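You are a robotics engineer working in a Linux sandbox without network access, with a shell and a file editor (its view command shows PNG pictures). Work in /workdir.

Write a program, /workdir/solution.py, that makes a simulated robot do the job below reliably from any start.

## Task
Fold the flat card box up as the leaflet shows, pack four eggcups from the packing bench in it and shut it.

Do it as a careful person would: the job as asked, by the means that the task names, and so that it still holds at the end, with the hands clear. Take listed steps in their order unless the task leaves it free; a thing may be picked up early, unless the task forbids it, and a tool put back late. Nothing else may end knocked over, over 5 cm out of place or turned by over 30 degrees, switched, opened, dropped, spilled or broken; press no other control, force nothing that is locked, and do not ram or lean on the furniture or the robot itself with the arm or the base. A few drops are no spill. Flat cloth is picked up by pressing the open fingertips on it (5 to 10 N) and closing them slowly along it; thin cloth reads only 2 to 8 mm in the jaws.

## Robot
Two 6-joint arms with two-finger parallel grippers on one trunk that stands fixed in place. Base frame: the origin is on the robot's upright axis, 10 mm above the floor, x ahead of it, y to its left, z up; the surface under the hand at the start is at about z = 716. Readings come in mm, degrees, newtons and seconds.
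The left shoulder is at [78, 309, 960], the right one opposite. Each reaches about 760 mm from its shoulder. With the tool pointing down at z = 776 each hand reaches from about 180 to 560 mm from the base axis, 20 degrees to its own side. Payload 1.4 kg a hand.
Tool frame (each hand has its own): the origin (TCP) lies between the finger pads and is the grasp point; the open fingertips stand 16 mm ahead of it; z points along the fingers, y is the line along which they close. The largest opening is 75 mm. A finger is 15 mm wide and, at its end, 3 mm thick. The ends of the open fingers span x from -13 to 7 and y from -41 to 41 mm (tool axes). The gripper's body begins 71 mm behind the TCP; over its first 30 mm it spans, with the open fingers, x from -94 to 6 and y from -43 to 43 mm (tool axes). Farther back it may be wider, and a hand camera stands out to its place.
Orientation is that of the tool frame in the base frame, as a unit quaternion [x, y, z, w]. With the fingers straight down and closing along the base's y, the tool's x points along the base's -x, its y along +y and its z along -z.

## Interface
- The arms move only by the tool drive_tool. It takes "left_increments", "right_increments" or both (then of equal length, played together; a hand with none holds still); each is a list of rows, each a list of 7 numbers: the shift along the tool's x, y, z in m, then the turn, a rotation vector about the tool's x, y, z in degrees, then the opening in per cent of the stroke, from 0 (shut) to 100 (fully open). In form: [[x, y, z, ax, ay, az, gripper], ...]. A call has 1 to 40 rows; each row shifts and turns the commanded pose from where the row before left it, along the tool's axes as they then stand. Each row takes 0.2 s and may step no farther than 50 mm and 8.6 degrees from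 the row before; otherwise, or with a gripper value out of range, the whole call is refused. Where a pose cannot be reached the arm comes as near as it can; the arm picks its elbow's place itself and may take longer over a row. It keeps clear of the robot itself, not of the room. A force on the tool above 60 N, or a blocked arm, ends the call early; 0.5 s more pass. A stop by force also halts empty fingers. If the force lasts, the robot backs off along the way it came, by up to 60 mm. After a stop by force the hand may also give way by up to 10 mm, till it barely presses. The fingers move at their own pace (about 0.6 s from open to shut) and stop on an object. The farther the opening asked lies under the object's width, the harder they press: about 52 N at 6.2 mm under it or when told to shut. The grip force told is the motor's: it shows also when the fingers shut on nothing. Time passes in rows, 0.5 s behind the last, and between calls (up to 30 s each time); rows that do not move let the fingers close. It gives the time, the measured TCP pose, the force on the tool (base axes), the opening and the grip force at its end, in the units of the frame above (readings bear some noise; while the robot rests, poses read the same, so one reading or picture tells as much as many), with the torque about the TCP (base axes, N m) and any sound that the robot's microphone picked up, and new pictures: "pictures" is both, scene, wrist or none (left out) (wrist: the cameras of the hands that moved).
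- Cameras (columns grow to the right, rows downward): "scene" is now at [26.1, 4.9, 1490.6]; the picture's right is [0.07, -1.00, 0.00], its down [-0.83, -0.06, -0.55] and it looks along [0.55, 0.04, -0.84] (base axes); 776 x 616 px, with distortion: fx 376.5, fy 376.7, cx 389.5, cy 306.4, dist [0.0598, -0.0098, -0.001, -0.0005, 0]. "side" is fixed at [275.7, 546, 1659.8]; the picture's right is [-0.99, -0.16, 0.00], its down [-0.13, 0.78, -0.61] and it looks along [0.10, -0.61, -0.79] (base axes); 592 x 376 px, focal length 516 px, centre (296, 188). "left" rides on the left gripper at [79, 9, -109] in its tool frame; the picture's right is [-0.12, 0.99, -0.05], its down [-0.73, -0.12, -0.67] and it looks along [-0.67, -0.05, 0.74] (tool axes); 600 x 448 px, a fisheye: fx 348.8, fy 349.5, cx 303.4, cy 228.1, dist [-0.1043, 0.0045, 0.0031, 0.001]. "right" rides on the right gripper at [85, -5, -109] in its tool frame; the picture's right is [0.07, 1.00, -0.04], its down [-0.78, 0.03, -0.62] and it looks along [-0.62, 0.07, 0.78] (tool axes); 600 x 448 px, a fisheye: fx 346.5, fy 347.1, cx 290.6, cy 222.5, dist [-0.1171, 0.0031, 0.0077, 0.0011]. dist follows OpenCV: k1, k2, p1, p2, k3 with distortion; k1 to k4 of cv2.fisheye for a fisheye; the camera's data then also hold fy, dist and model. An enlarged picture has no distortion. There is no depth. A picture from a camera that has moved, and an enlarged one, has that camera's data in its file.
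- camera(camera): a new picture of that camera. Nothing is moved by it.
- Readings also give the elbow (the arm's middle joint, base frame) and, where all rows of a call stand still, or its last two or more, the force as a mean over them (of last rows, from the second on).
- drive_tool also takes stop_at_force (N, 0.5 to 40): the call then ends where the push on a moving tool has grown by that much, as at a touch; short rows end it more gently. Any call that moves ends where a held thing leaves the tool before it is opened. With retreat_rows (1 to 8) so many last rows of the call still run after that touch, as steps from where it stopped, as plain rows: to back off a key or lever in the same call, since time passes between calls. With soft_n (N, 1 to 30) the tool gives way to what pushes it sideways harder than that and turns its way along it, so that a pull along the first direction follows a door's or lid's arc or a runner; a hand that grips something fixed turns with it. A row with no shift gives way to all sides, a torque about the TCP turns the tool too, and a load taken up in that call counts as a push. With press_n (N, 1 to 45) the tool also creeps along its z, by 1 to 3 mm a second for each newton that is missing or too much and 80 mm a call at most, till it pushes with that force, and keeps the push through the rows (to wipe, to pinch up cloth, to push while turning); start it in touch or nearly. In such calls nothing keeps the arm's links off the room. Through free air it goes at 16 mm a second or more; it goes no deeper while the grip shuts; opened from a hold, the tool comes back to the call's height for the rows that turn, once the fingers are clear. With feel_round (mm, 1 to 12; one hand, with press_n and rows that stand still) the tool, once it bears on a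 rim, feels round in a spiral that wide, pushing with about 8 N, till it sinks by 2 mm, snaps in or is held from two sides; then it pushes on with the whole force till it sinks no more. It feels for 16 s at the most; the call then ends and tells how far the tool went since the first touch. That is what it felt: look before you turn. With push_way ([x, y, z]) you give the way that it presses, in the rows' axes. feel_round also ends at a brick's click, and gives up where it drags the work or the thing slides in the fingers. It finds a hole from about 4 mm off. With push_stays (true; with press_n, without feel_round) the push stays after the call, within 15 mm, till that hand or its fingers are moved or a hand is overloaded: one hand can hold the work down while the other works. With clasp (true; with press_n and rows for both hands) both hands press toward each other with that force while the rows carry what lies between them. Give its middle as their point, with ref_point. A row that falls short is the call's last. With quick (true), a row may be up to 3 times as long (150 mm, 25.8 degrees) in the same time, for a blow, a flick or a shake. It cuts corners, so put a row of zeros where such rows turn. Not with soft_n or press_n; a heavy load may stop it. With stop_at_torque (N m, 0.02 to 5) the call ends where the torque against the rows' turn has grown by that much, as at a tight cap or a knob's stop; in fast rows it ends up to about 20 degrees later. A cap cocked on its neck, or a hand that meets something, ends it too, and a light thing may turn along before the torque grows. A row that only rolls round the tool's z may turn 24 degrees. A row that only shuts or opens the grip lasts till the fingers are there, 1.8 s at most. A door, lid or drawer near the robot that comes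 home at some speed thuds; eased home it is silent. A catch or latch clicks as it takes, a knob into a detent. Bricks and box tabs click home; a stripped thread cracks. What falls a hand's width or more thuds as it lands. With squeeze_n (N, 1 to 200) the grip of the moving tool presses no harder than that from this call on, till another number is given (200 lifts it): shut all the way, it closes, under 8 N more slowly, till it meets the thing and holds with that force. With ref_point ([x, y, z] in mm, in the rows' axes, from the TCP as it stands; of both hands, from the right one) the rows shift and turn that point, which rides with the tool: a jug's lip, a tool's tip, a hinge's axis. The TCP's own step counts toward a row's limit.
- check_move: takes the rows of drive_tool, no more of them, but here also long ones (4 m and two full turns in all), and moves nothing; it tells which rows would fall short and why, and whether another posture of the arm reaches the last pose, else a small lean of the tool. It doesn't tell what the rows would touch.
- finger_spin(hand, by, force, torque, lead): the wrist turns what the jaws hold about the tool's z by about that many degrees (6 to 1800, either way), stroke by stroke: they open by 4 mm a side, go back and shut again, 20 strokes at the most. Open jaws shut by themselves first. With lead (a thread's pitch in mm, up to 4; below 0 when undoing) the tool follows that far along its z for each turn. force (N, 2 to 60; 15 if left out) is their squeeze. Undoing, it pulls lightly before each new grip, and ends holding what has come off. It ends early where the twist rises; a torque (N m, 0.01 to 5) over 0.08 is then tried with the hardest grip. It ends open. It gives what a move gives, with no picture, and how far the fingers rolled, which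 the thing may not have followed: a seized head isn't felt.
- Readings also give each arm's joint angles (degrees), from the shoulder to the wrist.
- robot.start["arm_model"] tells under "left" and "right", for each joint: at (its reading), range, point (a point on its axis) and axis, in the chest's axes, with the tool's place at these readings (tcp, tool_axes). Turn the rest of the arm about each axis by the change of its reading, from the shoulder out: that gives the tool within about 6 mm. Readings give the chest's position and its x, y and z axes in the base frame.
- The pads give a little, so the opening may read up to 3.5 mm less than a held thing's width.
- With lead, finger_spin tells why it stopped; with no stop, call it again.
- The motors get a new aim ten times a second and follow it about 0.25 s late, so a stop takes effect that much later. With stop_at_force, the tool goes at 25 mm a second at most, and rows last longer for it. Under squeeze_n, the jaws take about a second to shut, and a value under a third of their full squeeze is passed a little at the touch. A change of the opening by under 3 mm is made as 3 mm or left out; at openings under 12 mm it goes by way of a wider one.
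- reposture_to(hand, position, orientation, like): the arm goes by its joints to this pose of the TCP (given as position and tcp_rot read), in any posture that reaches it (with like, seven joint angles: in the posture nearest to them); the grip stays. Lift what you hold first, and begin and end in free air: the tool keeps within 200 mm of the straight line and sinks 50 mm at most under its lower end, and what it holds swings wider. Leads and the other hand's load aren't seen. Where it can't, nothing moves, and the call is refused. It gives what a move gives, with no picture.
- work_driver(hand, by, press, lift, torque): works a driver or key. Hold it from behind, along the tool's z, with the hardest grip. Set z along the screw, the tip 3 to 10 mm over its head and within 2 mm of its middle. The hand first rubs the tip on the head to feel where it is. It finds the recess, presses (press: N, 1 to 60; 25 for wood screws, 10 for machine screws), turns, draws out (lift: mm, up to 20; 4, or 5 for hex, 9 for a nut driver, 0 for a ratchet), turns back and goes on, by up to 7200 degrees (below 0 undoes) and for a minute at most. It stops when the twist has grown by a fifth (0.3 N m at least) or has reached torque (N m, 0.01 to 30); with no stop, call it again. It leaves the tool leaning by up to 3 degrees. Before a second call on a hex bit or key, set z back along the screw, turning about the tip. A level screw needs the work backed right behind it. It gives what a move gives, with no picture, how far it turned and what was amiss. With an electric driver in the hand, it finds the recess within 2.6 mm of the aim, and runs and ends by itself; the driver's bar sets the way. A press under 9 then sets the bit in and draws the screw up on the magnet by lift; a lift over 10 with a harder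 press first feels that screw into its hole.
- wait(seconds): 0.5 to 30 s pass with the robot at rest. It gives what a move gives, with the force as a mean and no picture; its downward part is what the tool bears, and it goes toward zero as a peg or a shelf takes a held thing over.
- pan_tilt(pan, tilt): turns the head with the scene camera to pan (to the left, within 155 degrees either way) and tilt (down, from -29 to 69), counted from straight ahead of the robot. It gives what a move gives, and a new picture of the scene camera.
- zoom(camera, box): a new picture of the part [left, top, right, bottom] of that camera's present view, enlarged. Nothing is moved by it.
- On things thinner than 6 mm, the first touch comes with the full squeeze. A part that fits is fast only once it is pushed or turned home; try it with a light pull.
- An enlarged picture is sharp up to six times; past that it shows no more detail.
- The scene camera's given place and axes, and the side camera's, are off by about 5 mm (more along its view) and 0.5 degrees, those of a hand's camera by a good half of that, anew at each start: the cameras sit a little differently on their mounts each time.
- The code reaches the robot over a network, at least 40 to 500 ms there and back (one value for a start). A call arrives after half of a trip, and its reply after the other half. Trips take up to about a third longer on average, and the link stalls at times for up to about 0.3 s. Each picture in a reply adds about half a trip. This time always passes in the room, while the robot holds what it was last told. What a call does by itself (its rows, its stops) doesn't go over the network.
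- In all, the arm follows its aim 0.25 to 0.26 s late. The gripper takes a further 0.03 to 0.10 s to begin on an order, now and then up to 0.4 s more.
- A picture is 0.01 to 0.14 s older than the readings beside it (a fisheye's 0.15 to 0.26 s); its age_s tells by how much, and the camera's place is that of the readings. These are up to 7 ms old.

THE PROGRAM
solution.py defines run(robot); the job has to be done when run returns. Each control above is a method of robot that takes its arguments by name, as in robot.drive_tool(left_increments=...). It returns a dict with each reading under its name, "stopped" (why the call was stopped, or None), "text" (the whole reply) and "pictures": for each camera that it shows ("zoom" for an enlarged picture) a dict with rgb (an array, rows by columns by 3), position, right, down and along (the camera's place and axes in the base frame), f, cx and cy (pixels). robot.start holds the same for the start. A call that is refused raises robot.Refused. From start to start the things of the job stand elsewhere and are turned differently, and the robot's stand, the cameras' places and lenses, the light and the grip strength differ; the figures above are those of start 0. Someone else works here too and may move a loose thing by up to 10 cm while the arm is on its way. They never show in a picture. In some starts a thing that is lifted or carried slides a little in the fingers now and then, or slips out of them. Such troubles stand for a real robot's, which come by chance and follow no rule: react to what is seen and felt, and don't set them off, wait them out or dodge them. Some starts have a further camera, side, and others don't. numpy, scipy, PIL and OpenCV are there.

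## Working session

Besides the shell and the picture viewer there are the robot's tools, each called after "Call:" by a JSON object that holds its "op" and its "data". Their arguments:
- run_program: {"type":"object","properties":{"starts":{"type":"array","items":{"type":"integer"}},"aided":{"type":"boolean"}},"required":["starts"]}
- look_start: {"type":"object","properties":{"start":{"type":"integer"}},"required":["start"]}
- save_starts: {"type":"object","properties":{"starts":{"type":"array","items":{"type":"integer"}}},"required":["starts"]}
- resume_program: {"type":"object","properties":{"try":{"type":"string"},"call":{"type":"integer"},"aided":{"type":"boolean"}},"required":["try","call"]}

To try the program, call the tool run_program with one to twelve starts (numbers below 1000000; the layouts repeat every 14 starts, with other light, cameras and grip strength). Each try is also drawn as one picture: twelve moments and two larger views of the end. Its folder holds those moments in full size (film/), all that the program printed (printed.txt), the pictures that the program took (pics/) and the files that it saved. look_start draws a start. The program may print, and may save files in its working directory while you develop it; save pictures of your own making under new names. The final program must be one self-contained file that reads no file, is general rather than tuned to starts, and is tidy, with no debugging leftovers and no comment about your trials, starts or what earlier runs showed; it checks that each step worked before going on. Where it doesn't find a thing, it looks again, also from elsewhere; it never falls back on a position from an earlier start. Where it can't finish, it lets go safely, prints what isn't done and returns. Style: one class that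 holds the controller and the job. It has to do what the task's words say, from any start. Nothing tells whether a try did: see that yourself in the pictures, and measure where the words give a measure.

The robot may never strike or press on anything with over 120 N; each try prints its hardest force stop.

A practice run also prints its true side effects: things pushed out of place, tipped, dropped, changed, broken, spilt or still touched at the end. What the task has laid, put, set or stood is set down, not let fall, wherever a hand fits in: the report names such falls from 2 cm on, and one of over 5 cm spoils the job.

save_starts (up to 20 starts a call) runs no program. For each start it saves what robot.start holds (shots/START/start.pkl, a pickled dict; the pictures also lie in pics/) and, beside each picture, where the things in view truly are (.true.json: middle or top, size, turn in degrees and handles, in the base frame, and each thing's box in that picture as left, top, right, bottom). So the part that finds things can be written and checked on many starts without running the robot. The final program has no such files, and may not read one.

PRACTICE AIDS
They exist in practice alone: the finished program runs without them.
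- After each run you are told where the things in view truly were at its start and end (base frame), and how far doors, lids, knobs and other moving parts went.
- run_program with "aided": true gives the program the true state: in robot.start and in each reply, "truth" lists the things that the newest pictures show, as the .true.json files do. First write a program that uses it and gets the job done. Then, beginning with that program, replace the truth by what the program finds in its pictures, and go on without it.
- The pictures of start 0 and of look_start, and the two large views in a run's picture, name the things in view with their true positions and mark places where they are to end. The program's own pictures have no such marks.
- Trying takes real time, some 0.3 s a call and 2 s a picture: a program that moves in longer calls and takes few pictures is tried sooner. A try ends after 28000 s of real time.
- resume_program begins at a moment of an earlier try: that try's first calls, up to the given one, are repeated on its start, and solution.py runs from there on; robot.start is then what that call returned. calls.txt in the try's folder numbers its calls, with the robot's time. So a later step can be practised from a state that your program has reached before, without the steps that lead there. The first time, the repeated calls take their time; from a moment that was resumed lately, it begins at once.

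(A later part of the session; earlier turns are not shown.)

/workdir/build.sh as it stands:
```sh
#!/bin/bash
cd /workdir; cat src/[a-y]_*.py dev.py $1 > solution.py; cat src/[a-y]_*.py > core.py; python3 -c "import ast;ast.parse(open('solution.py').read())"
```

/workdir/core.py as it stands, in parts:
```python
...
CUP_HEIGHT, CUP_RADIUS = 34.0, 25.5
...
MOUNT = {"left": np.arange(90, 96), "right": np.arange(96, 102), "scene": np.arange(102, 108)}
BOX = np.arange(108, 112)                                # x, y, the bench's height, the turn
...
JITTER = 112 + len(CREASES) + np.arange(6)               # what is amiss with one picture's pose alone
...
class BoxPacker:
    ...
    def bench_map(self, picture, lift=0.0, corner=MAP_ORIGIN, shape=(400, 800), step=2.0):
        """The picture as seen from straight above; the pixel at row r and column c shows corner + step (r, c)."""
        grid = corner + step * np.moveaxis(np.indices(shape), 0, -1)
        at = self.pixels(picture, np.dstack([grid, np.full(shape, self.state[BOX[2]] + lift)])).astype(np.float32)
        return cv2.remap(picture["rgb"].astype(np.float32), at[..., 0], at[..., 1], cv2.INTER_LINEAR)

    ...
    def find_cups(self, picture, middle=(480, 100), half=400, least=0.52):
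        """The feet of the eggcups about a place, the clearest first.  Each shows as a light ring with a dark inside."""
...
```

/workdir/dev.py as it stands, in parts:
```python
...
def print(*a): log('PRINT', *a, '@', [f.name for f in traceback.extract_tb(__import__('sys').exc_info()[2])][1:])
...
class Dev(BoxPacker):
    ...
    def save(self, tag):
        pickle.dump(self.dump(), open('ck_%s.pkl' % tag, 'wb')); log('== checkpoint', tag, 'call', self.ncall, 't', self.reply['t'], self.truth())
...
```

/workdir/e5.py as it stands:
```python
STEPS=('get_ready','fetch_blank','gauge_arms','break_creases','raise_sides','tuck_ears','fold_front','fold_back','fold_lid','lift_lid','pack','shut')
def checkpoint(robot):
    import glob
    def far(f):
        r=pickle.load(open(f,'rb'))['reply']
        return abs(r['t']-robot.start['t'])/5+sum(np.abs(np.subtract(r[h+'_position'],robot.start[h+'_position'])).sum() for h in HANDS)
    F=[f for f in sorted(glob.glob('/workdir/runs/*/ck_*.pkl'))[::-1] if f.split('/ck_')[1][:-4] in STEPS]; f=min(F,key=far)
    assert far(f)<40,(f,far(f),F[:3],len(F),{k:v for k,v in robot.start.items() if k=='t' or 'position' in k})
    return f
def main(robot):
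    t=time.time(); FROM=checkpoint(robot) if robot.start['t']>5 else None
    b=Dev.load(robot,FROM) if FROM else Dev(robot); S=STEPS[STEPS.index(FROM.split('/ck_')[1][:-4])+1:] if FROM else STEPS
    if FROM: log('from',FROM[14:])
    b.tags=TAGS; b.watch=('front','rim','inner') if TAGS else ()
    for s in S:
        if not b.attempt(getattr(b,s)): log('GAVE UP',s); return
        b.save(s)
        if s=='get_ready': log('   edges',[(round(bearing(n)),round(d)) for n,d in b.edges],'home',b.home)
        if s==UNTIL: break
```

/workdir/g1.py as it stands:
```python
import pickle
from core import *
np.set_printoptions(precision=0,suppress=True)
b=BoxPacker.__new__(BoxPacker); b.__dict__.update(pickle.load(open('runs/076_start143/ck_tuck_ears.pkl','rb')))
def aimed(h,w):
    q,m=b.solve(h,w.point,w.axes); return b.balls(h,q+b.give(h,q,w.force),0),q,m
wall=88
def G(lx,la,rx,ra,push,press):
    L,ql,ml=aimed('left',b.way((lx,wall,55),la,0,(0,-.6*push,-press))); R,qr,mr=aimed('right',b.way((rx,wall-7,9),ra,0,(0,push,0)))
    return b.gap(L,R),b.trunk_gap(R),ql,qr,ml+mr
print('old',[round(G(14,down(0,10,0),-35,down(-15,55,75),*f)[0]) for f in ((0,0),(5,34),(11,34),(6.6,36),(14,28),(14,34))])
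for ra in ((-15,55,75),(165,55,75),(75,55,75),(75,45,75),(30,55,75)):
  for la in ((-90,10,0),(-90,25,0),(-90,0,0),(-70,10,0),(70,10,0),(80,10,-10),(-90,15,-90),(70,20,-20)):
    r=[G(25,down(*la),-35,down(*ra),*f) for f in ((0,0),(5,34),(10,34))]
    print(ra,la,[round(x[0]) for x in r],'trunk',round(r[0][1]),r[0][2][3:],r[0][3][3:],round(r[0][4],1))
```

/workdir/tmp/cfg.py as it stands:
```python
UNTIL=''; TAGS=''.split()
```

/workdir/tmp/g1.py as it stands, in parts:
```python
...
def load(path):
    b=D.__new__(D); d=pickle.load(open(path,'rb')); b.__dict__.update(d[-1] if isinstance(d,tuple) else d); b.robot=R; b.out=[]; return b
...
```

View /workdir/runs/115_start240/film.png

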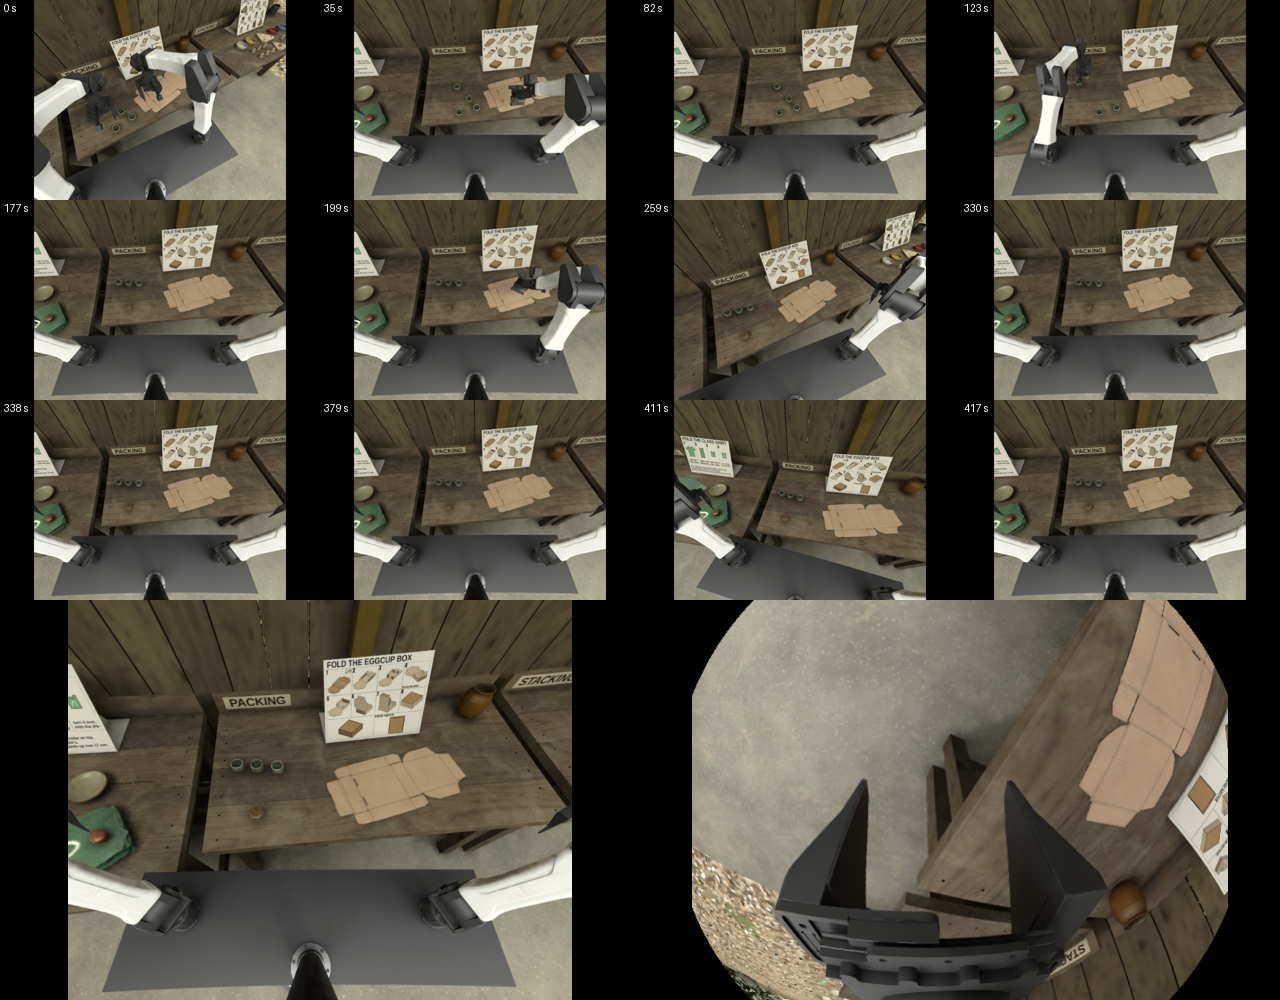

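```bash
cd /workdir; cat > tmp/m.py <<'EOF'
from PIL import Image
d='/workdir/runs/115_start240/pics/'
ims=[Image.open(d+n).convert('RGB') for n in ('081_left.png','095_left.png','109_zoom.png','105_scene.png')]
ims[3]=ims[3].crop((210,220,410,380)).resize((600,480),Image.LANCZOS)
W=Image.new('RGB',(1200,928))
for i,m in enumerate(ims): W.paste(m.resize((600,int(600*m.height/m.width))),(600*(i%2),448*(i//2)))
W.save('/workdir/tmp/a.png')
EOF
python3 tmp/m.py; ls runs/115_start240; grep -n 'def find_cups' -A62 src/d_see.py
```

```text
calls.txt
film
film.png
pics
printed.txt
solution.py
252:    def find_cups(self, picture, middle=(480, 100), half=400, least=0.52):
253-        """The feet of the eggcups about a place, the clearest first.  Each shows as a light ring with a dark inside."""
254-        def shifted(image, by):
255-            return np.roll(image, -np.round(by[:2]).astype(int), (0, 1))
256-
257-        corner = np.subtract(middle[:2], half)
258-        view = self.bench_map(picture, CUP_HEIGHT, corner, (2 * half, 2 * half), 1.0)
259-        light, rings = np.log(cv2.GaussianBlur(view[..., 1:].mean(2), (0, 0), 1.2) + 20), np.zeros((4, *view.shape[:2]))
260-        for out in map(heading, range(0, 360, 10)):
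261-            ridge = np.clip(light - np.maximum(shifted(light, -6 * out) + 0.05, shifted(light, 5 * out)), -0.05, 0.2)
262-            rings += [shifted(ridge, radius * out) / (36 * 0.2) for radius in (20, 21.5, 23, 24.5)]
263-        score, cups = cv2.GaussianBlur(rings.max(0), (0, 0), 1), []
264-        while score.max() > least:
265-            at = np.unravel_index(score.argmax(), score.shape)
266-            self.scores = getattr(self, "scores", []) + [score.max()]  # DEV
267-            cups.append(np.r_[corner + at, self.state[BOX[2]]])
268-            cv2.circle(score, (int(at[1]), int(at[0])), 40, 0, -1)
269-        self.rest = score.max()  # DEV
270-        return cups
271-
272-    def find_fallen_cup(self, picture, near, half):
273-        """Where an eggcup lies on its side, the bearing of its mouth, and how clearly it shows.
274-
275-        Its glaze is greener than the bench and its foot is redder.
276-        """
277-        corner, eye = near[:2] - half, self.eye(picture)[0] - near
278-        places = corner + np.moveaxis(np.indices((2 * half, 2 * half)), 0, -1)
279-        free = np.all([places @ normal[:2] > offset - over for (normal, offset), over in zip(self.edges, (30, -5))]
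280-                      + [np.linalg.norm(places - cup[:2], axis=2) > 38 for cup in self.cups], 0)
281-        view = np.log(cv2.blur(self.bench_map(picture, CUP_RADIUS, corner, free.shape, 1.0), (3, 3)) + 10)
282-        tints = view[..., ::2] - view[..., 1:2]
283-        red, blue = np.moveaxis(tints - np.median(tints[free], 0), 2, 0) / 0.12
284-        glaze = np.float32(free * np.clip(-red, -1, np.clip(2 - 1.5 * blue, 0, 1)))
285-        green = np.maximum(glaze, 0)
286-        patch, fits = cv2.GaussianBlur(green, (0, 0), 8) - cv2.GaussianBlur(green, (0, 0), 30), []
287-        for mouth in range(0, 360, 10):
288-            ring = np.array([turn(angle * heading(mouth)) @ EZ for angle in range(0, 360, 15)])
289-            shape = np.zeros((91, 91), np.float32)
290-            for along in np.linspace(-0.5, 0.5, 70) * np.copysign(CUP_HEIGHT, eye @ heading(mouth)):
291-                disc = along * heading(mouth) + min(24.5, along + 35) * ring
292-                shadow = eye + (disc - eye) * eye[2] / (eye[2] - disc[:, 2:])
293-                cv2.fillPoly(shape, [np.int32(np.round(shadow[:, 1::-1])) + 45], 1 if along > -9 else -1)
294-            match = cv2.filter2D(glaze, -1, shape - cv2.GaussianBlur(shape, (0, 0), 10))
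295-            _, likeness, _, at = cv2.minMaxLoc(match, np.uint8(patch > 0.7 * patch.max()))
296-            fits.append((likeness * patch[at[::-1]], *places[at[::-1]], mouth))
297-        _, *place, mouth = max(fits)
298-        return np.r_[place, near[2]], mouth, patch.max()
299-
300-    def find_edge(self, picture, inward, middle, least):
301-        """The nearest strong, straight change of colour beyond the eggcups, as (inward normal, offset)."""
302-        light, edges = np.log(picture["rgb"] + 20.0), []
303-        for normal in map(heading, inward + np.arange(-15, 15.1, 1)):
304-            offsets = min(cup @ normal for cup in self.cups) - np.arange(10, 400, 2)
305-            along = np.cross(EZ, normal)
306-            points = (offsets[:, None, None] * normal + (middle @ along + np.arange(-200, 200, 4)[:, None]) * along
307-                      + self.state[BOX[2]] * EZ)
308-            strips = sample(light, self.pixels(picture, points)).reshape(len(offsets), 10, -1, 3).mean(2)
309-            sums = np.cumsum(np.nan_to_num(strips, nan=3), 0)
310-            steps = np.median(np.linalg.norm(sums[12:] - 2 * sums[6:-6] + sums[:-12], axis=2), 1) / 6
311-            edges += [(step, offset - middle @ normal, normal, offset) for step, offset in zip(steps, offsets[6:] - 1)]
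312-        least = min(least, 0.8 * max(edge[0] for edge in edges))
313-        strong = [edge for edge in edges if edge[0] > least]
314-        nearest = max(edge[1] for edge in strong)
```

View /workdir/tmp/a.png

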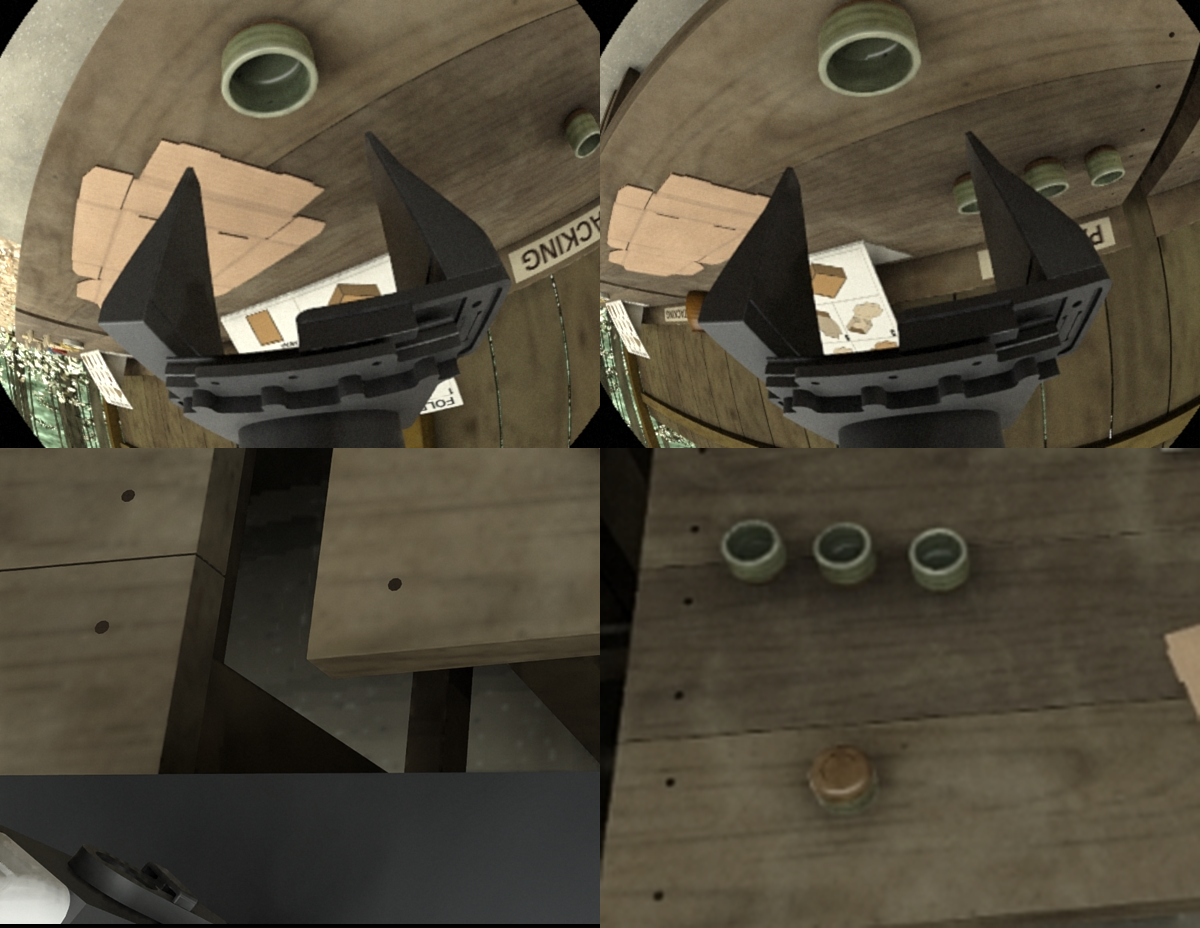

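```bash
cd /workdir; cat dev.py | sed -n 1,79p | cut -c1-260; sed -n 96,140p dev.py | cut -c1-220; cat mk.sh; grep -h ' carry .*\(True\|False\)' runs/10[5-9]_*/log.txt runs/11*_*/log.txt | awk '{print $NF}' | sort | uniq -c; grep -B7 ' carry .*False' runs/10[5-9]_*/log.txt runs/11[0234]_*/log.txt | cut -c1-170 | grep -v LOOK | cut -c6-
```

```text
import pickle, os, time, traceback
np.set_printoptions(precision=1, suppress=True, linewidth=200)
LOG = open('log.txt', 'a')
import builtins
def log(*a): builtins.print(*a, file=LOG, flush=True)
def print(*a): log('PRINT', *a, '@', [f.name for f in traceback.extract_tb(__import__('sys').exc_info()[2])][1:])
NAMES = {'left side': 'far side', 'right side': 'near side', 'front wall': 'front', 'wall top': 'rim', 'inner wall': 'inner', 'back wall': 'back', 'lid': 'lid', 'lid flap': 'flap',
         'left front ear': 'far front ear', 'right front ear': 'near front ear', 'left back ear': 'far back ear', 'right back ear': 'near back ear', 'left lid wing': 'far wing', 'right lid wing': 'near wing'}
def short(n): return ''.join(w[0] for w in n.split()).upper() if ' ' in n else n
INJECT = False
class Dev(BoxPacker):
    ncall = 0; npic = 0
    def call(self, control, **k):
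        self.ncall += 1
        r = BoxPacker.call(self, control, **k)
        self.note(r)
        for line in r['text'].split('\n'):
            if not line.startswith(('stops so far', 't:', 'left_', 'right_', 'chest', 'head', 'left joints', 'right joints')) and control not in ('camera', 'zoom'): log('   >>', self.ncall, line[:300])
        return r
    def note(self, r):
        if not hasattr(self, 'T'): self.T = {}
        self.fresh = set()
        for t in r.get('truth', []):
            if t['name'].startswith('flat'):
                n = NAMES.get(t['name'][14:], t['name'][14:]); self.T[n] = t; self.fresh.add(n)
    def truth(self, *names):
        if '' not in self.T: return ''
        b = self.T['']
        return 'T[%d %d %d %d t%d] ' % (*b['centre'], b['yaw'] % 360 - 180, b['tilt']) + ' '.join('%s=%.1f%s' % (short(n), self.T[n]['now'], '' if n in self.fresh else '?') for n in (names or CREASES) if n in self.T and (names or abs(self.T[n]['now']) > 1))
    def choose(self, hand, options, ways, *a):
        o = BoxPacker.choose(self, hand, options, ways, *a); who = traceback.extract_stack()[-2].name
        if who != 'best':
            m = self.margin(hand, ways(o), self.obstacles(), *a[1:])
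            if who in ('crease_hem', 'swing_back', 'raise_front'): log('   ch', who, o)
            elif m < 0: log('   choose', who, hand, o if not isinstance(o, np.ndarray) else '', 'room %.0f' % m, ' '.join('%s%.0f' % p for p in zip(('joint', 'elbow', 'bench', 'box', 'trunk', 'arm'), self.rooms) if p[1] < 6))
        return o
    fits = ()
    def fit(self, p, *a):
        r = BoxPacker.fit(self, p, *a)
        self.fits = (*self.fits, '%s%d/%d' % (p['camera'][0], *r))
        return r
    def calibrate(self, hand, spots):
        self.fits = (); BoxPacker.calibrate(self, hand, spots); log(self.ncall, 'cal', *self.fits, self.state[BOX], self.truth('lid'))
    def measure(self, cameras, folds):
        self.fits = (); n = self.ncall; pickle.dump(([p['n'] for p in cameras], folds, self.dump()), open('m%03d.pkl' % n, 'wb'))
        self.fresh = set().union(*[p['fresh'] for p in cameras])
        r = BoxPacker.measure(self, cameras, folds)
        d = (self.state[BOX[[0, 1, 3]]] - truebox(self)) if self.fresh and '' in self.T else ''
        pickle.dump((self.T, self.fresh), open('t%03d.pkl' % n, 'wb'))
        log(n, 'LOOK', *self.fits[-len(cameras):], self.state[BOX[[0, 1, 3]]], 'err', d, *['%s=%.0f(%s)' % (short(k), self.state[FOLD[k]], '%.0f' % self.T[k]['now'] if k in self.fresh else '') for k in CREASES if k in folds or (k in self.fresh and abs(self.T[k
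        return r
    npack = 0
    def carry(self, cup, place):
        if INJECT and self.packed(place) and not self.packed(cup):
            self.npack += 1; g = np.random.default_rng(int(abs(self.robot.start['left_position'][0]) * 10 + self.robot.start['pictures']['scene']['f'] * 100))
            if self.npack == g.integers(1, 5):
                d = np.array([np.sign(self.local(place)[0]) * g.uniform(13, 17), g.uniform(-3, 3), 0]); place = place + d; log('   INJECT', d)
        if self.packed(cup): log('   RESEAT', self.local(cup))
        r = BoxPacker.carry(self, cup, place); log(self.ncall, 'carry', cup[:2], place[:2], r); return r
    def drag(self, place):
        log(self.ncall, 'drag', np.array(place)); BoxPacker.drag(self, place)
    def gauge_mount(self, hand):
        BoxPacker.gauge_mount(self, hand); log('   mount', hand, self.state[MOUNT[hand]])
    def tell(self, tag, hand, *names):
        log(self.ncall, tag, hand[0], self.local(self.tip(hand)[0]), 'F', turn(-self.state[BOX[3]] * EZ) @ self.felt(hand), self.truth(*names))
    watch = (); tags = ()
    def pad(self, tag, hand, crease, out, side=1):
        if self.watch and tag.split()[0] in self.tags: self.shoot(hand, None if tag == 'L' else (160, 90, 440, 300))
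        q = self.joints(hand); L = self.levers(hand, q); Wr = np.linalg.solve(L / STIFFNESS[:, None], self.strain(hand) - self.slack_slopes(hand, q) @ self.slack[hand][0])
        p, A = self.tip(hand); o = heading(out + self.state[BOX[3]])
        p = self.local(p + A[:, 1] * np.sign(A[:, 1] @ o) * side * self.reply[hand + '_opening'] / 2 - A[:, 0] * np.clip(60 * A[2, 0], -7, 6)) - np.r_[crease, 0]; F = self.felt(hand)
        log('    .', self.ncall, tag, 'u %.1f v %.0f z %.1f Fu %.1f Fv %.1f Fz %.1f' % (p @ heading(out), p @ heading(out + 90), p[2], F @ o, F @ np.cross(EZ, o), F[2]), 'g %.1f %.0f' % (self.reply[hand + '_opening'], self.reply[hand + '_grasp_force']), self.t
    def shoot(self, camera, box=None, head=None):
        p = BoxPacker.shoot(self, camera, box, head); p.update(n=self.ncall, fresh=self.fresh)
        cv2.imwrite('p%03d_%s.jpg' % (self.ncall, camera), p['rgb'][..., ::-1], [1, 95])
        pickle.dump((dict(p, rgb=None, red=None), self.dump()), open('p%03d.pkl' % self.ncall, 'wb'))
        return p
    def dump(self): return {k: ({a: b for a, b in v.items() if a not in ('pictures', 'rgb', 'red')} if k in ('reply', 'scene') else v) for k, v in self.__dict__.items() if k not in ('robot', 'last')}
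#!/bin/bash
# mk.sh [until] [tags at which pad() takes a hand picture]; resumed runs pick their checkpoint by themselves
cd /workdir; echo "UNTIL='$1'; TAGS='$2'.split()" > tmp/cfg.py; ./build.sh "e4.py tmp/cfg.py e5.py"
     39 False
    436 True
108_start185/log.txt-    . 489 bent u -14.7 v -17 z 26.6 Fu -3.5 Fv -1.1 Fz 1.2 g 50.2 2 T[400 -20 733 -2 t8] front=89.5? rim=82.1? inner=97.1 back=8.3 flap=109.8 FS
108_start185/log.txt-    . 490 off u 27.1 v -17 z 13.1 Fu 0.0 Fv -0.9 Fz 2.0 g 49.8 0 T[400 -20 733 -2 t8] front=89.5? rim=82.1? inner=97.1 back=8.3 flap=58.6 FS=88.
108_start185/log.txt-== checkpoint fold_lid call 496 t 1276.6 T[400 -20 733 -2 t8] front=89.5? rim=82.1? inner=97.1 back=8.3 flap=58.6 FS=88.8 FFE=89.8? FBE=83.0 FW=
108_start185/log.txt-== checkpoint lift_lid call 499 t 1286.7 T[400 -19 720 -2 t0] front=89.5? rim=82.0? inner=97.1? back=9.4? flap=58.6 FS=88.8? FFE=89.8? FBE=83.0?
108_start185/log.txt:508 carry [325. 386.] [427.3 -53.1] False

108_start189/log.txt-    . 511 bent u -11.2 v -16 z 31.1 Fu -4.0 Fv 2.3 Fz -6.1 g 51.3 2 T[385 -17 743 2 t8] front=89.4? rim=87.2? inner=92.0 back=7.7 flap=101.9 FS=
108_start189/log.txt-    . 512 off u 28.8 v -17 z 14.0 Fu -0.0 Fv 0.3 Fz -0.4 g 51.0 0 T[385 -17 743 2 t8] front=89.4? rim=87.2? inner=92.0 back=7.7 flap=54.5 FS=89.
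108_start189/log.txt-== checkpoint fold_lid call 518 t 1381.5 T[385 -17 743 2 t8] front=89.4? rim=87.2? inner=92.0 back=7.7 flap=54.5 FS=89.3 FFE=89.6? FBE=81.7 FW=9
108_start189/log.txt-== checkpoint lift_lid call 521 t 1391.7 T[385 -16 732 2 t0] front=89.4? rim=87.2? inner=92.0? back=8.3? flap=54.5 FS=89.6? FFE=89.6? FBE=81.7? 
108_start189/log.txt:526 carry [594. 115.] [426.7 -53.8] False

108_start192/log.txt-565 carry l [-33.9 -34.4 105. ] F [-0.5  0.3  1.9] T[406 -4 729 -3 t0] back=9.4
108_start192/log.txt-566 carry l [-34.4 -36.2  26.7] F [ 0.1 -0.1  0.2] T[406 -4 729 -3 t0] back=9.4
108_start192/log.txt-567 carry l [-34.5 -35.5  19.9] F [ 0.5 -0.7 -1.8] T[406 -4 729 -3 t0] back=9.4
108_start192/log.txt-569 carry [561. 357.] [363.5 -33.9] True
108_start192/log.txt-   >> 578 stopped in row 7 (left hand): the held thing left the tool; the commanded pose is now the measured one
108_start192/log.txt-580 carry l [187.4 294.9 106.5] F [ 0.  -0.1 -0.6] T[406 -4 729 -3 t0] back=9.4?
108_start192/log.txt:581 carry [593. 285.] [366.3  34. ] False

110_start201/log.txt-57 carry l [256.5 461.6  13.3] F [0.2 0.  0.3] T[358 -174 717 32 t0] back=-0.0?
110_start201/log.txt-59 carry [368. 165.] [328. 360.] True
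110_start201/log.txt-65 carry l [ 85.5 222.2 101. ] F [0.1 0.2 1.1] T[358 -174 717 32 t0] back=-0.0
110_start201/log.txt-66 carry l [435.6 277.7 101.9] F [ 0.5 -0.3 -1.8] T[358 -174 717 32 t0] back=-0.0
110_start201/log.txt-67 carry l [435.4 278.7  22.8] F [ 0.5 -0.3 -1.6] T[358 -174 717 32 t0] back=-0.0
110_start201/log.txt-68 carry l [435.6 278.9  12.3] F [ 0.3 -0.2 -1.1] T[358 -174 717 32 t0] back=-0.0
110_start201/log.txt-70 carry [310.  64.] [574. 300.] True
110_start201/log.txt:73 carry [279. 152.] [574. 222.] False

113_start218/log.txt-547 carry l [197.1 160.3 100.6] F [ 0.7  0.  -0.6] T[391 -13 728 -2 t0] back=17.9
113_start218/log.txt-548 carry l [ 39.8 -35.3 105.3] F [-0.5  0.3  1.7] T[391 -13 728 -2 t0] back=17.9
113_start218/log.txt-549 carry l [ 39.5 -35.7  26.5] F [-0.2  0.2  1.1] T[391 -13 728 -2 t0] back=17.9
113_start218/log.txt-550 carry l [ 41.  -35.8  15.5] F [-0.5  0.3  1.5] T[391 -13 728 -2 t0] back=17.9
113_start218/log.txt-552 carry [592. 139.] [427.  -53.4] True
113_start218/log.txt:558 carry [597. 218.] [429.1  14.6] False

113_start219/log.txt-601 carry l [-84.1 360.1 103.5] F [ 0.3  0.  -0.1] T[399 -10 732 -2 t0] back=9.6?
113_start219/log.txt-602 carry l [ 39.9 -35.5 107. ] F [ 0.5 -0.4 -0.8] T[399 -10 732 -2 t0] back=9.6
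113_start219/log.txt-603 carry l [ 40.5 -37.1  28.9] F [ 0.3 -0.1 -0.6] T[399 -10 732 -2 t0] back=9.6
113_start219/log.txt-604 carry l [ 40.8 -37.1  17.7] F [ 0.4 -0.2 -1. ] T[399 -10 732 -2 t0] back=9.6
113_start219/log.txt-606 carry [333. 363.] [444.5 -39.2] True
113_start219/log.txt:616 carry [409. 361.] [446.1  28.8] False

113_start225/log.txt-    . 436 push 7 u -5.8 v 40 z 7.9 Fu 1.4 Fv 0.0 Fz 1.0 g 0.0 39 T[385 -17 727 -2 t0] front=90.5 rim=86.2 inner=94.3 flap=21.6? FS=89.1 FFE=90.0
113_start225/log.txt-    . 436 40 u -1.4 v 4 z 51.0 Fu -1.9 Fv 0.7 Fz -32.6 g 0.0 34 T[385 -17 727 -2 t0] front=90.5 rim=86.2 inner=94.3 flap=21.6? FS=89.1 FFE=90.0 
113_start225/log.txt-    . 438 off u -1.8 v -1 z 84.4 Fu -1.5 Fv -0.5 Fz -5.1 g 0.0 34 T[385 -18 727 -2 t0] front=89.5 rim=85.0 inner=94.1 flap=21.6? FS=89.1 FFE=89.
113_start225/log.txt-== checkpoint fold_front call 438 t 1145.2 T[385 -18 727 -2 t0] front=89.5 rim=85.0 inner=94.1 flap=21.6? FS=89.1 FFE=89.6 FBE=84.8 FW=21.1? NS=
113_start225/log.txt-441 drag [414.9 -15.    0. ]
113_start225/log.txt:456 carry [598. 208.] [616. 204.] False

114_start230/log.txt-   mount right [-0.5 -3.   2.4  0.1 -0.  -0. ]
114_start230/log.txt-23 cal r180/180 r69/69 r142/143 r204/209 r175/180 r150/151 [ 440.1 -267.8  717.9   22.4] T[439 -276 720 22 t0] lid=0.0
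114_start230/log.txt-33 cal l244/249 l249/253 l126/131 l171/172 [ 439.8 -269.2  718.    22.4] T[439 -276 720 22 t0] lid=0.0?
114_start230/log.txt:41 carry [509. -30.] [598. 258.] False
```

```bash
cd /workdir; cat e11.py; cat tmp/c2.py; cat e5.py | cut -c1-200; cat build.sh; grep -n 'def shoot' -A22 src/d_see.py; grep -n 'def bench_map' -A8 src/d_see.py; grep -n 'def eye' -A12 src/d_see.py
```

```text
def cups_true(b):
    r=b.robot.camera(camera='scene'); return [(t['centre'],t['tilt']) for t in r.get('truth',[]) if t['name']=='eggcup']
def main(robot):
    b=Dev(robot); b.tags=(); Dev.clear_cups=lambda s:None; b.get_ready(); del Dev.clear_cups; b.save('x_ready')
    rng=np.random.default_rng(int(b.cups[0][0]*100))
    for k in range(3):
        cup=b.cups.pop(int(np.argmin(np.abs(b.reach(np.array(b.cups)[:,:2])-480)))); ahead=bearing(cup-b.model['left']['point'][0])-b.state[BOX[3]]
        for lean,lean2 in [((55,-35),(-35,55))[k%2],(55,-35)]:
            W=lambda y:b.cup_way(cup,y,lean,STROKE); yaw=BoxPacker.choose(b,'left',ahead+np.array([0,-30,30,-60,60,-90,90,-105,105]),lambda y:[W(y),b.above(W(y))],4)
            if b.margin('left',[W(yaw)],b.obstacles())>0: break
        O=b.obstacles()
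        for _ in range(900):
            p=PLACES[rng.integers(len(PLACES))]; y=rng.uniform(-150,100); put=Way(np.r_[p,b.state[BOX[2]]+25],down(y,lean2,y),60)
            if cdist([p],O[:,:2]).min()>45 and cdist([p],b.paper).min()>80 and min(p@n[:2]-o for n,o in b.edges)>70 and b.margin('left',[put,b.above(put)],O)>4: break
        log('LAY',p,'mouth',round((y+(lean<0)*180)%360),_)
        try:
            b.visit('left',b.above(W(yaw))); b.transfer(W(yaw),put); b.shoot('left'); log('  true',cups_true(b)); b.retire('left'); b.save('x_lay%d'%k)
            b.seek_cups(); log('OK',cups_true(b))
        except RuntimeError as e: log('FAIL',e,cups_true(b)); break
import sys; sys.path.insert(0,'/workdir/tmp')
from g1 import *
import time
def pic(f):
    p=pickle.load(open(f[:f.rindex('_')]+'.pkl','rb'))[0]; b=load(f[:f.rindex('_')]+'.pkl'); p['rgb']=cv2.imread(f)[...,::-1]; return b,p
if __name__=='__main__':
  for f in ['/workdir/runs/101_start161/p071_scene.jpg']+[[f for f in sorted(glob.glob(d+'/p*_scene.jpg')) if int(f[-13:-10])>80 and pickle.load(open(f[:-10]+'.pkl','rb'))[0]['f']<500][0] for d in sorted(glob.glob('/workdir/runs/101_*'))[1:]]:
    b,p=pic(f); b.cups=b.find_cups(p); t=time.time(); print(f[-22:],len(b.cups),b.find_fallen_cup(p,np.array([450,140,b.state[BOX[2]]+25]),310),round(time.time()-t,1))
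STEPS=('get_ready','fetch_blank','gauge_arms','break_creases','raise_sides','tuck_ears','fold_front','fold_back','fold_lid','lift_lid','pack','shut')
def checkpoint(robot):
    import glob
    def far(f):
        r=pickle.load(open(f,'rb'))['reply']
        return abs(r['t']-robot.start['t'])/5+sum(np.abs(np.subtract(r[h+'_position'],robot.start[h+'_position'])).sum() for h in HANDS)
    F=[f for f in sorted(glob.glob('/workdir/runs/*/ck_*.pkl'))[::-1] if f.split('/ck_')[1][:-4] in STEPS]; f=min(F,key=far)
    assert far(f)<40,(f,far(f),F[:3],len(F),{k:v for k,v in robot.start.items() if k=='t' or 'position' in k})
    return f
def main(robot):
    t=time.time(); FROM=checkpoint(robot) if robot.start['t']>5 else None
    b=Dev.load(robot,FROM) if FROM else Dev(robot); S=STEPS[STEPS.index(FROM.split('/ck_')[1][:-4])+1:] if FROM else STEPS
    if FROM: log('from',FROM[14:])
    b.tags=TAGS; b.watch=('front','rim','inner') if TAGS else ()
    for s in S:
        if not b.attempt(getattr(b,s)): log('GAVE UP',s); return
        b.save(s)
        if s=='get_ready': log('   edges',[(round(bearing(n)),round(d)) for n,d in b.edges],'home',b.home)
        if s==UNTIL: break
#!/bin/bash
cd /workdir; cat src/[a-y]_*.py dev.py $1 > solution.py; cat src/[a-y]_*.py > core.py; python3 -c "import ast;ast.parse(open('solution.py').read())"
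18:    def shoot(self, camera, box=None, head=None):
19-        """A new picture, with what is needed to tell where it was truly taken from."""
20-        if box is not None:
21-            picture = self.call("zoom", camera=camera, box=[int(v) for v in box])["pictures"]["zoom"]
22-        elif head is not None:
23-            picture = self.call("pan_tilt", pan=head[0], tilt=head[1])["pictures"][camera]
24-        else:
25-            picture = self.call("camera", camera=camera)["pictures"][camera]
26-        place = np.array(picture["position"], float)
27-        axes = Rotation.from_matrix(np.array([picture["right"], picture["down"], picture["along"]]).T).as_matrix()
28-        red = cv2.GaussianBlur(picture["rgb"][..., 0].astype(np.float32), (0, 0), 0.9)
29-        picture = dict(picture, camera=camera, told=(place, axes), red=red)
30-        if camera in HANDS:
31-            tcp, tool = self.read_pose(camera)
32-            picture.update(q=self.posture(camera), told=(tool.T @ (place - tcp), tool.T @ axes))
33-        picture["arms"] = {hand: (self.posture(hand), self.reply[hand + "_opening"]) for hand in HANDS}
34-        return picture
35-
36-    def eye(self, picture):
37-        """A picture's true place and axes, and how these shift and turn with the unknowns."""
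38-        camera, (place, axes) = picture["camera"], picture["told"]
39-        error = self.state[MOUNT[camera]] + picture.get("jitter", self.state[JITTER])
40-        place, axes = place + axes @ error[:3], axes @ turn(error[3:])
210:    def bench_map(self, picture, lift=0.0, corner=MAP_ORIGIN, shape=(400, 800), step=2.0):
211-        """The picture as seen from straight above; the pixel at row r and column c shows corner + step (r, c)."""
212-        grid = corner + step * np.moveaxis(np.indices(shape), 0, -1)
213-        at = self.pixels(picture, np.dstack([grid, np.full(shape, self.state[BOX[2]] + lift)])).astype(np.float32)
214-        return cv2.remap(picture["rgb"].astype(np.float32), at[..., 0], at[..., 1], cv2.INTER_LINEAR)
215-
216-    def corners(self):
217-        """The corners of each panel in the room."""
218-        return [np.array([(*p, THICK / 2) for p in PANELS[name][3]]) @ axes.T + shift
36:    def eye(self, picture):
37-        """A picture's true place and axes, and how these shift and turn with the unknowns."""
38-        camera, (place, axes) = picture["camera"], picture["told"]
39-        error = self.state[MOUNT[camera]] + picture.get("jitter", self.state[JITTER])
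40-        place, axes = place + axes @ error[:3], axes @ turn(error[3:])
41-        slopes = np.zeros((6, UNKNOWNS))
42-        if camera in HANDS:
43-            tcp, tool = self.true_pose(camera, picture["q"])
44-            place, axes = tcp + tool @ place, tool @ axes
45-            slopes[:, ARM[camera]] = self.error_slopes(camera, picture["q"], place)
46-        slopes[:, MOUNT[camera]] = slopes[:, JITTER] = np.kron(np.eye(2), axes)
47-        return place, axes, slopes
48-
```

```bash
cd /workdir; ./mk.sh; cat tmp/g1.py | head -20; cat > tmp/c3.py <<'EOF'
import sys; sys.path.insert(0,'/workdir/tmp')
from g1 import *
import json
def pic240(n):
    d='/workdir/runs/115_start240/pics/'; j=json.load(open(d+n+'.json'))
    b=load('/workdir/runs/113_start226/ck_get_ready.pkl'); b.state[MOUNT['scene']]=0; b.state[JITTER]=0; b.state[BOX[2]]=723
    p=dict(j,rgb=cv2.imread(d+n+'.png')[...,::-1],camera='scene'); p['told']=(np.array(j['position'],float),Rotation.from_matrix(np.array([j['right'],j['down'],j['along']]).T).as_matrix())
    b.cups=b.find_cups(p); return b,p
if __name__=='__main__':
    b,p=pic240('105_scene'); print(b.cups,b.edges)
    v=b.bench_map(p,CUP_RADIUS,np.array([140,-170]),(620,620),1.0); L=np.log(cv2.blur(v,(3,3))+10); t=L[...,::2]-L[...,1:2]; t=(t-np.median(t[150:500,200:550],(0,1)))/0.12
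    g=lambda a:np.dstack([np.clip(128+50*a,0,255)]*3)
    cv2.imwrite('/workdir/tmp/a.png',np.hstack([v[...,::-1],g(t[...,0]),g(t[...,1])])[::-1,::-1][50:550])
EOF
./py tmp/c3.py
```

```text
import feas,glob,re
from feas import *
def load(path):
    b=D.__new__(D); d=pickle.load(open(path,'rb')); b.__dict__.update(d[-1] if isinstance(d,tuple) else d); b.robot=R; b.out=[]; return b
if __name__=='__main__':
  for d in sorted(glob.glob('/workdir/runs/086_*')+glob.glob('/workdir/runs/082_*')+glob.glob('/workdir/runs/076_*')):
    L=open(d+'/log.txt').read(); m=re.search(r'\. (\d+) s 0.*\n.*s 4 (.*?) g ',L)
    if not m: continue
    n=int(m[1]); f=max(p for p in glob.glob(d+'/p???.pkl') if int(p[-7:-4])<n)
    b=load(f); rec=[]
    def play(tracks,**o):
        BoxPacker.play(b,tracks,**o)
        B=[b.balls(h,b.goal[h],b.grip[h],b.true_pose(h,b.goal[h])) for h in HANDS]
        G=np.linalg.norm(B[0][:,None,:3]-B[1][:,:3],axis=2)-B[0][:,None,3]-B[1][:,3]
        A=b.balls('right',b.goal['right']+b.give('right',b.goal['right'],b.force['right']),0)
        rec.append('g%.0f%s a%.0f q%s'%(G.min(),np.unravel_index(G.argmin(),G.shape),b.gap(B[0],A),b.goal['left'].round()))
    b.play=play; b.roll_hem('left')
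    p,A=b.tip('right',b.goal['right'])
    print(d[-12:],m[2],'R',b.local(p)[:2].round(),A[:,2].round(2)*10); print('     ',*[r.replace('np.int64','') for r in rec[-4:-2]])
  print(b.model['left']['range'].T)
[array([585., 128., 723.]), array([593., 286., 723.]), array([591., 209., 723.])] [(array([1. , 0.1, 0. ]), np.float64(291.2298775364704)), (array([ 0.1, -1. ,  0. ]), np.float64(-336.1251806636485))][ WARN:0@0.559] global loadsave.cpp:1063 imwrite_ Unsupported depth image for selected encoder is fallbacked to CV_8U.
```

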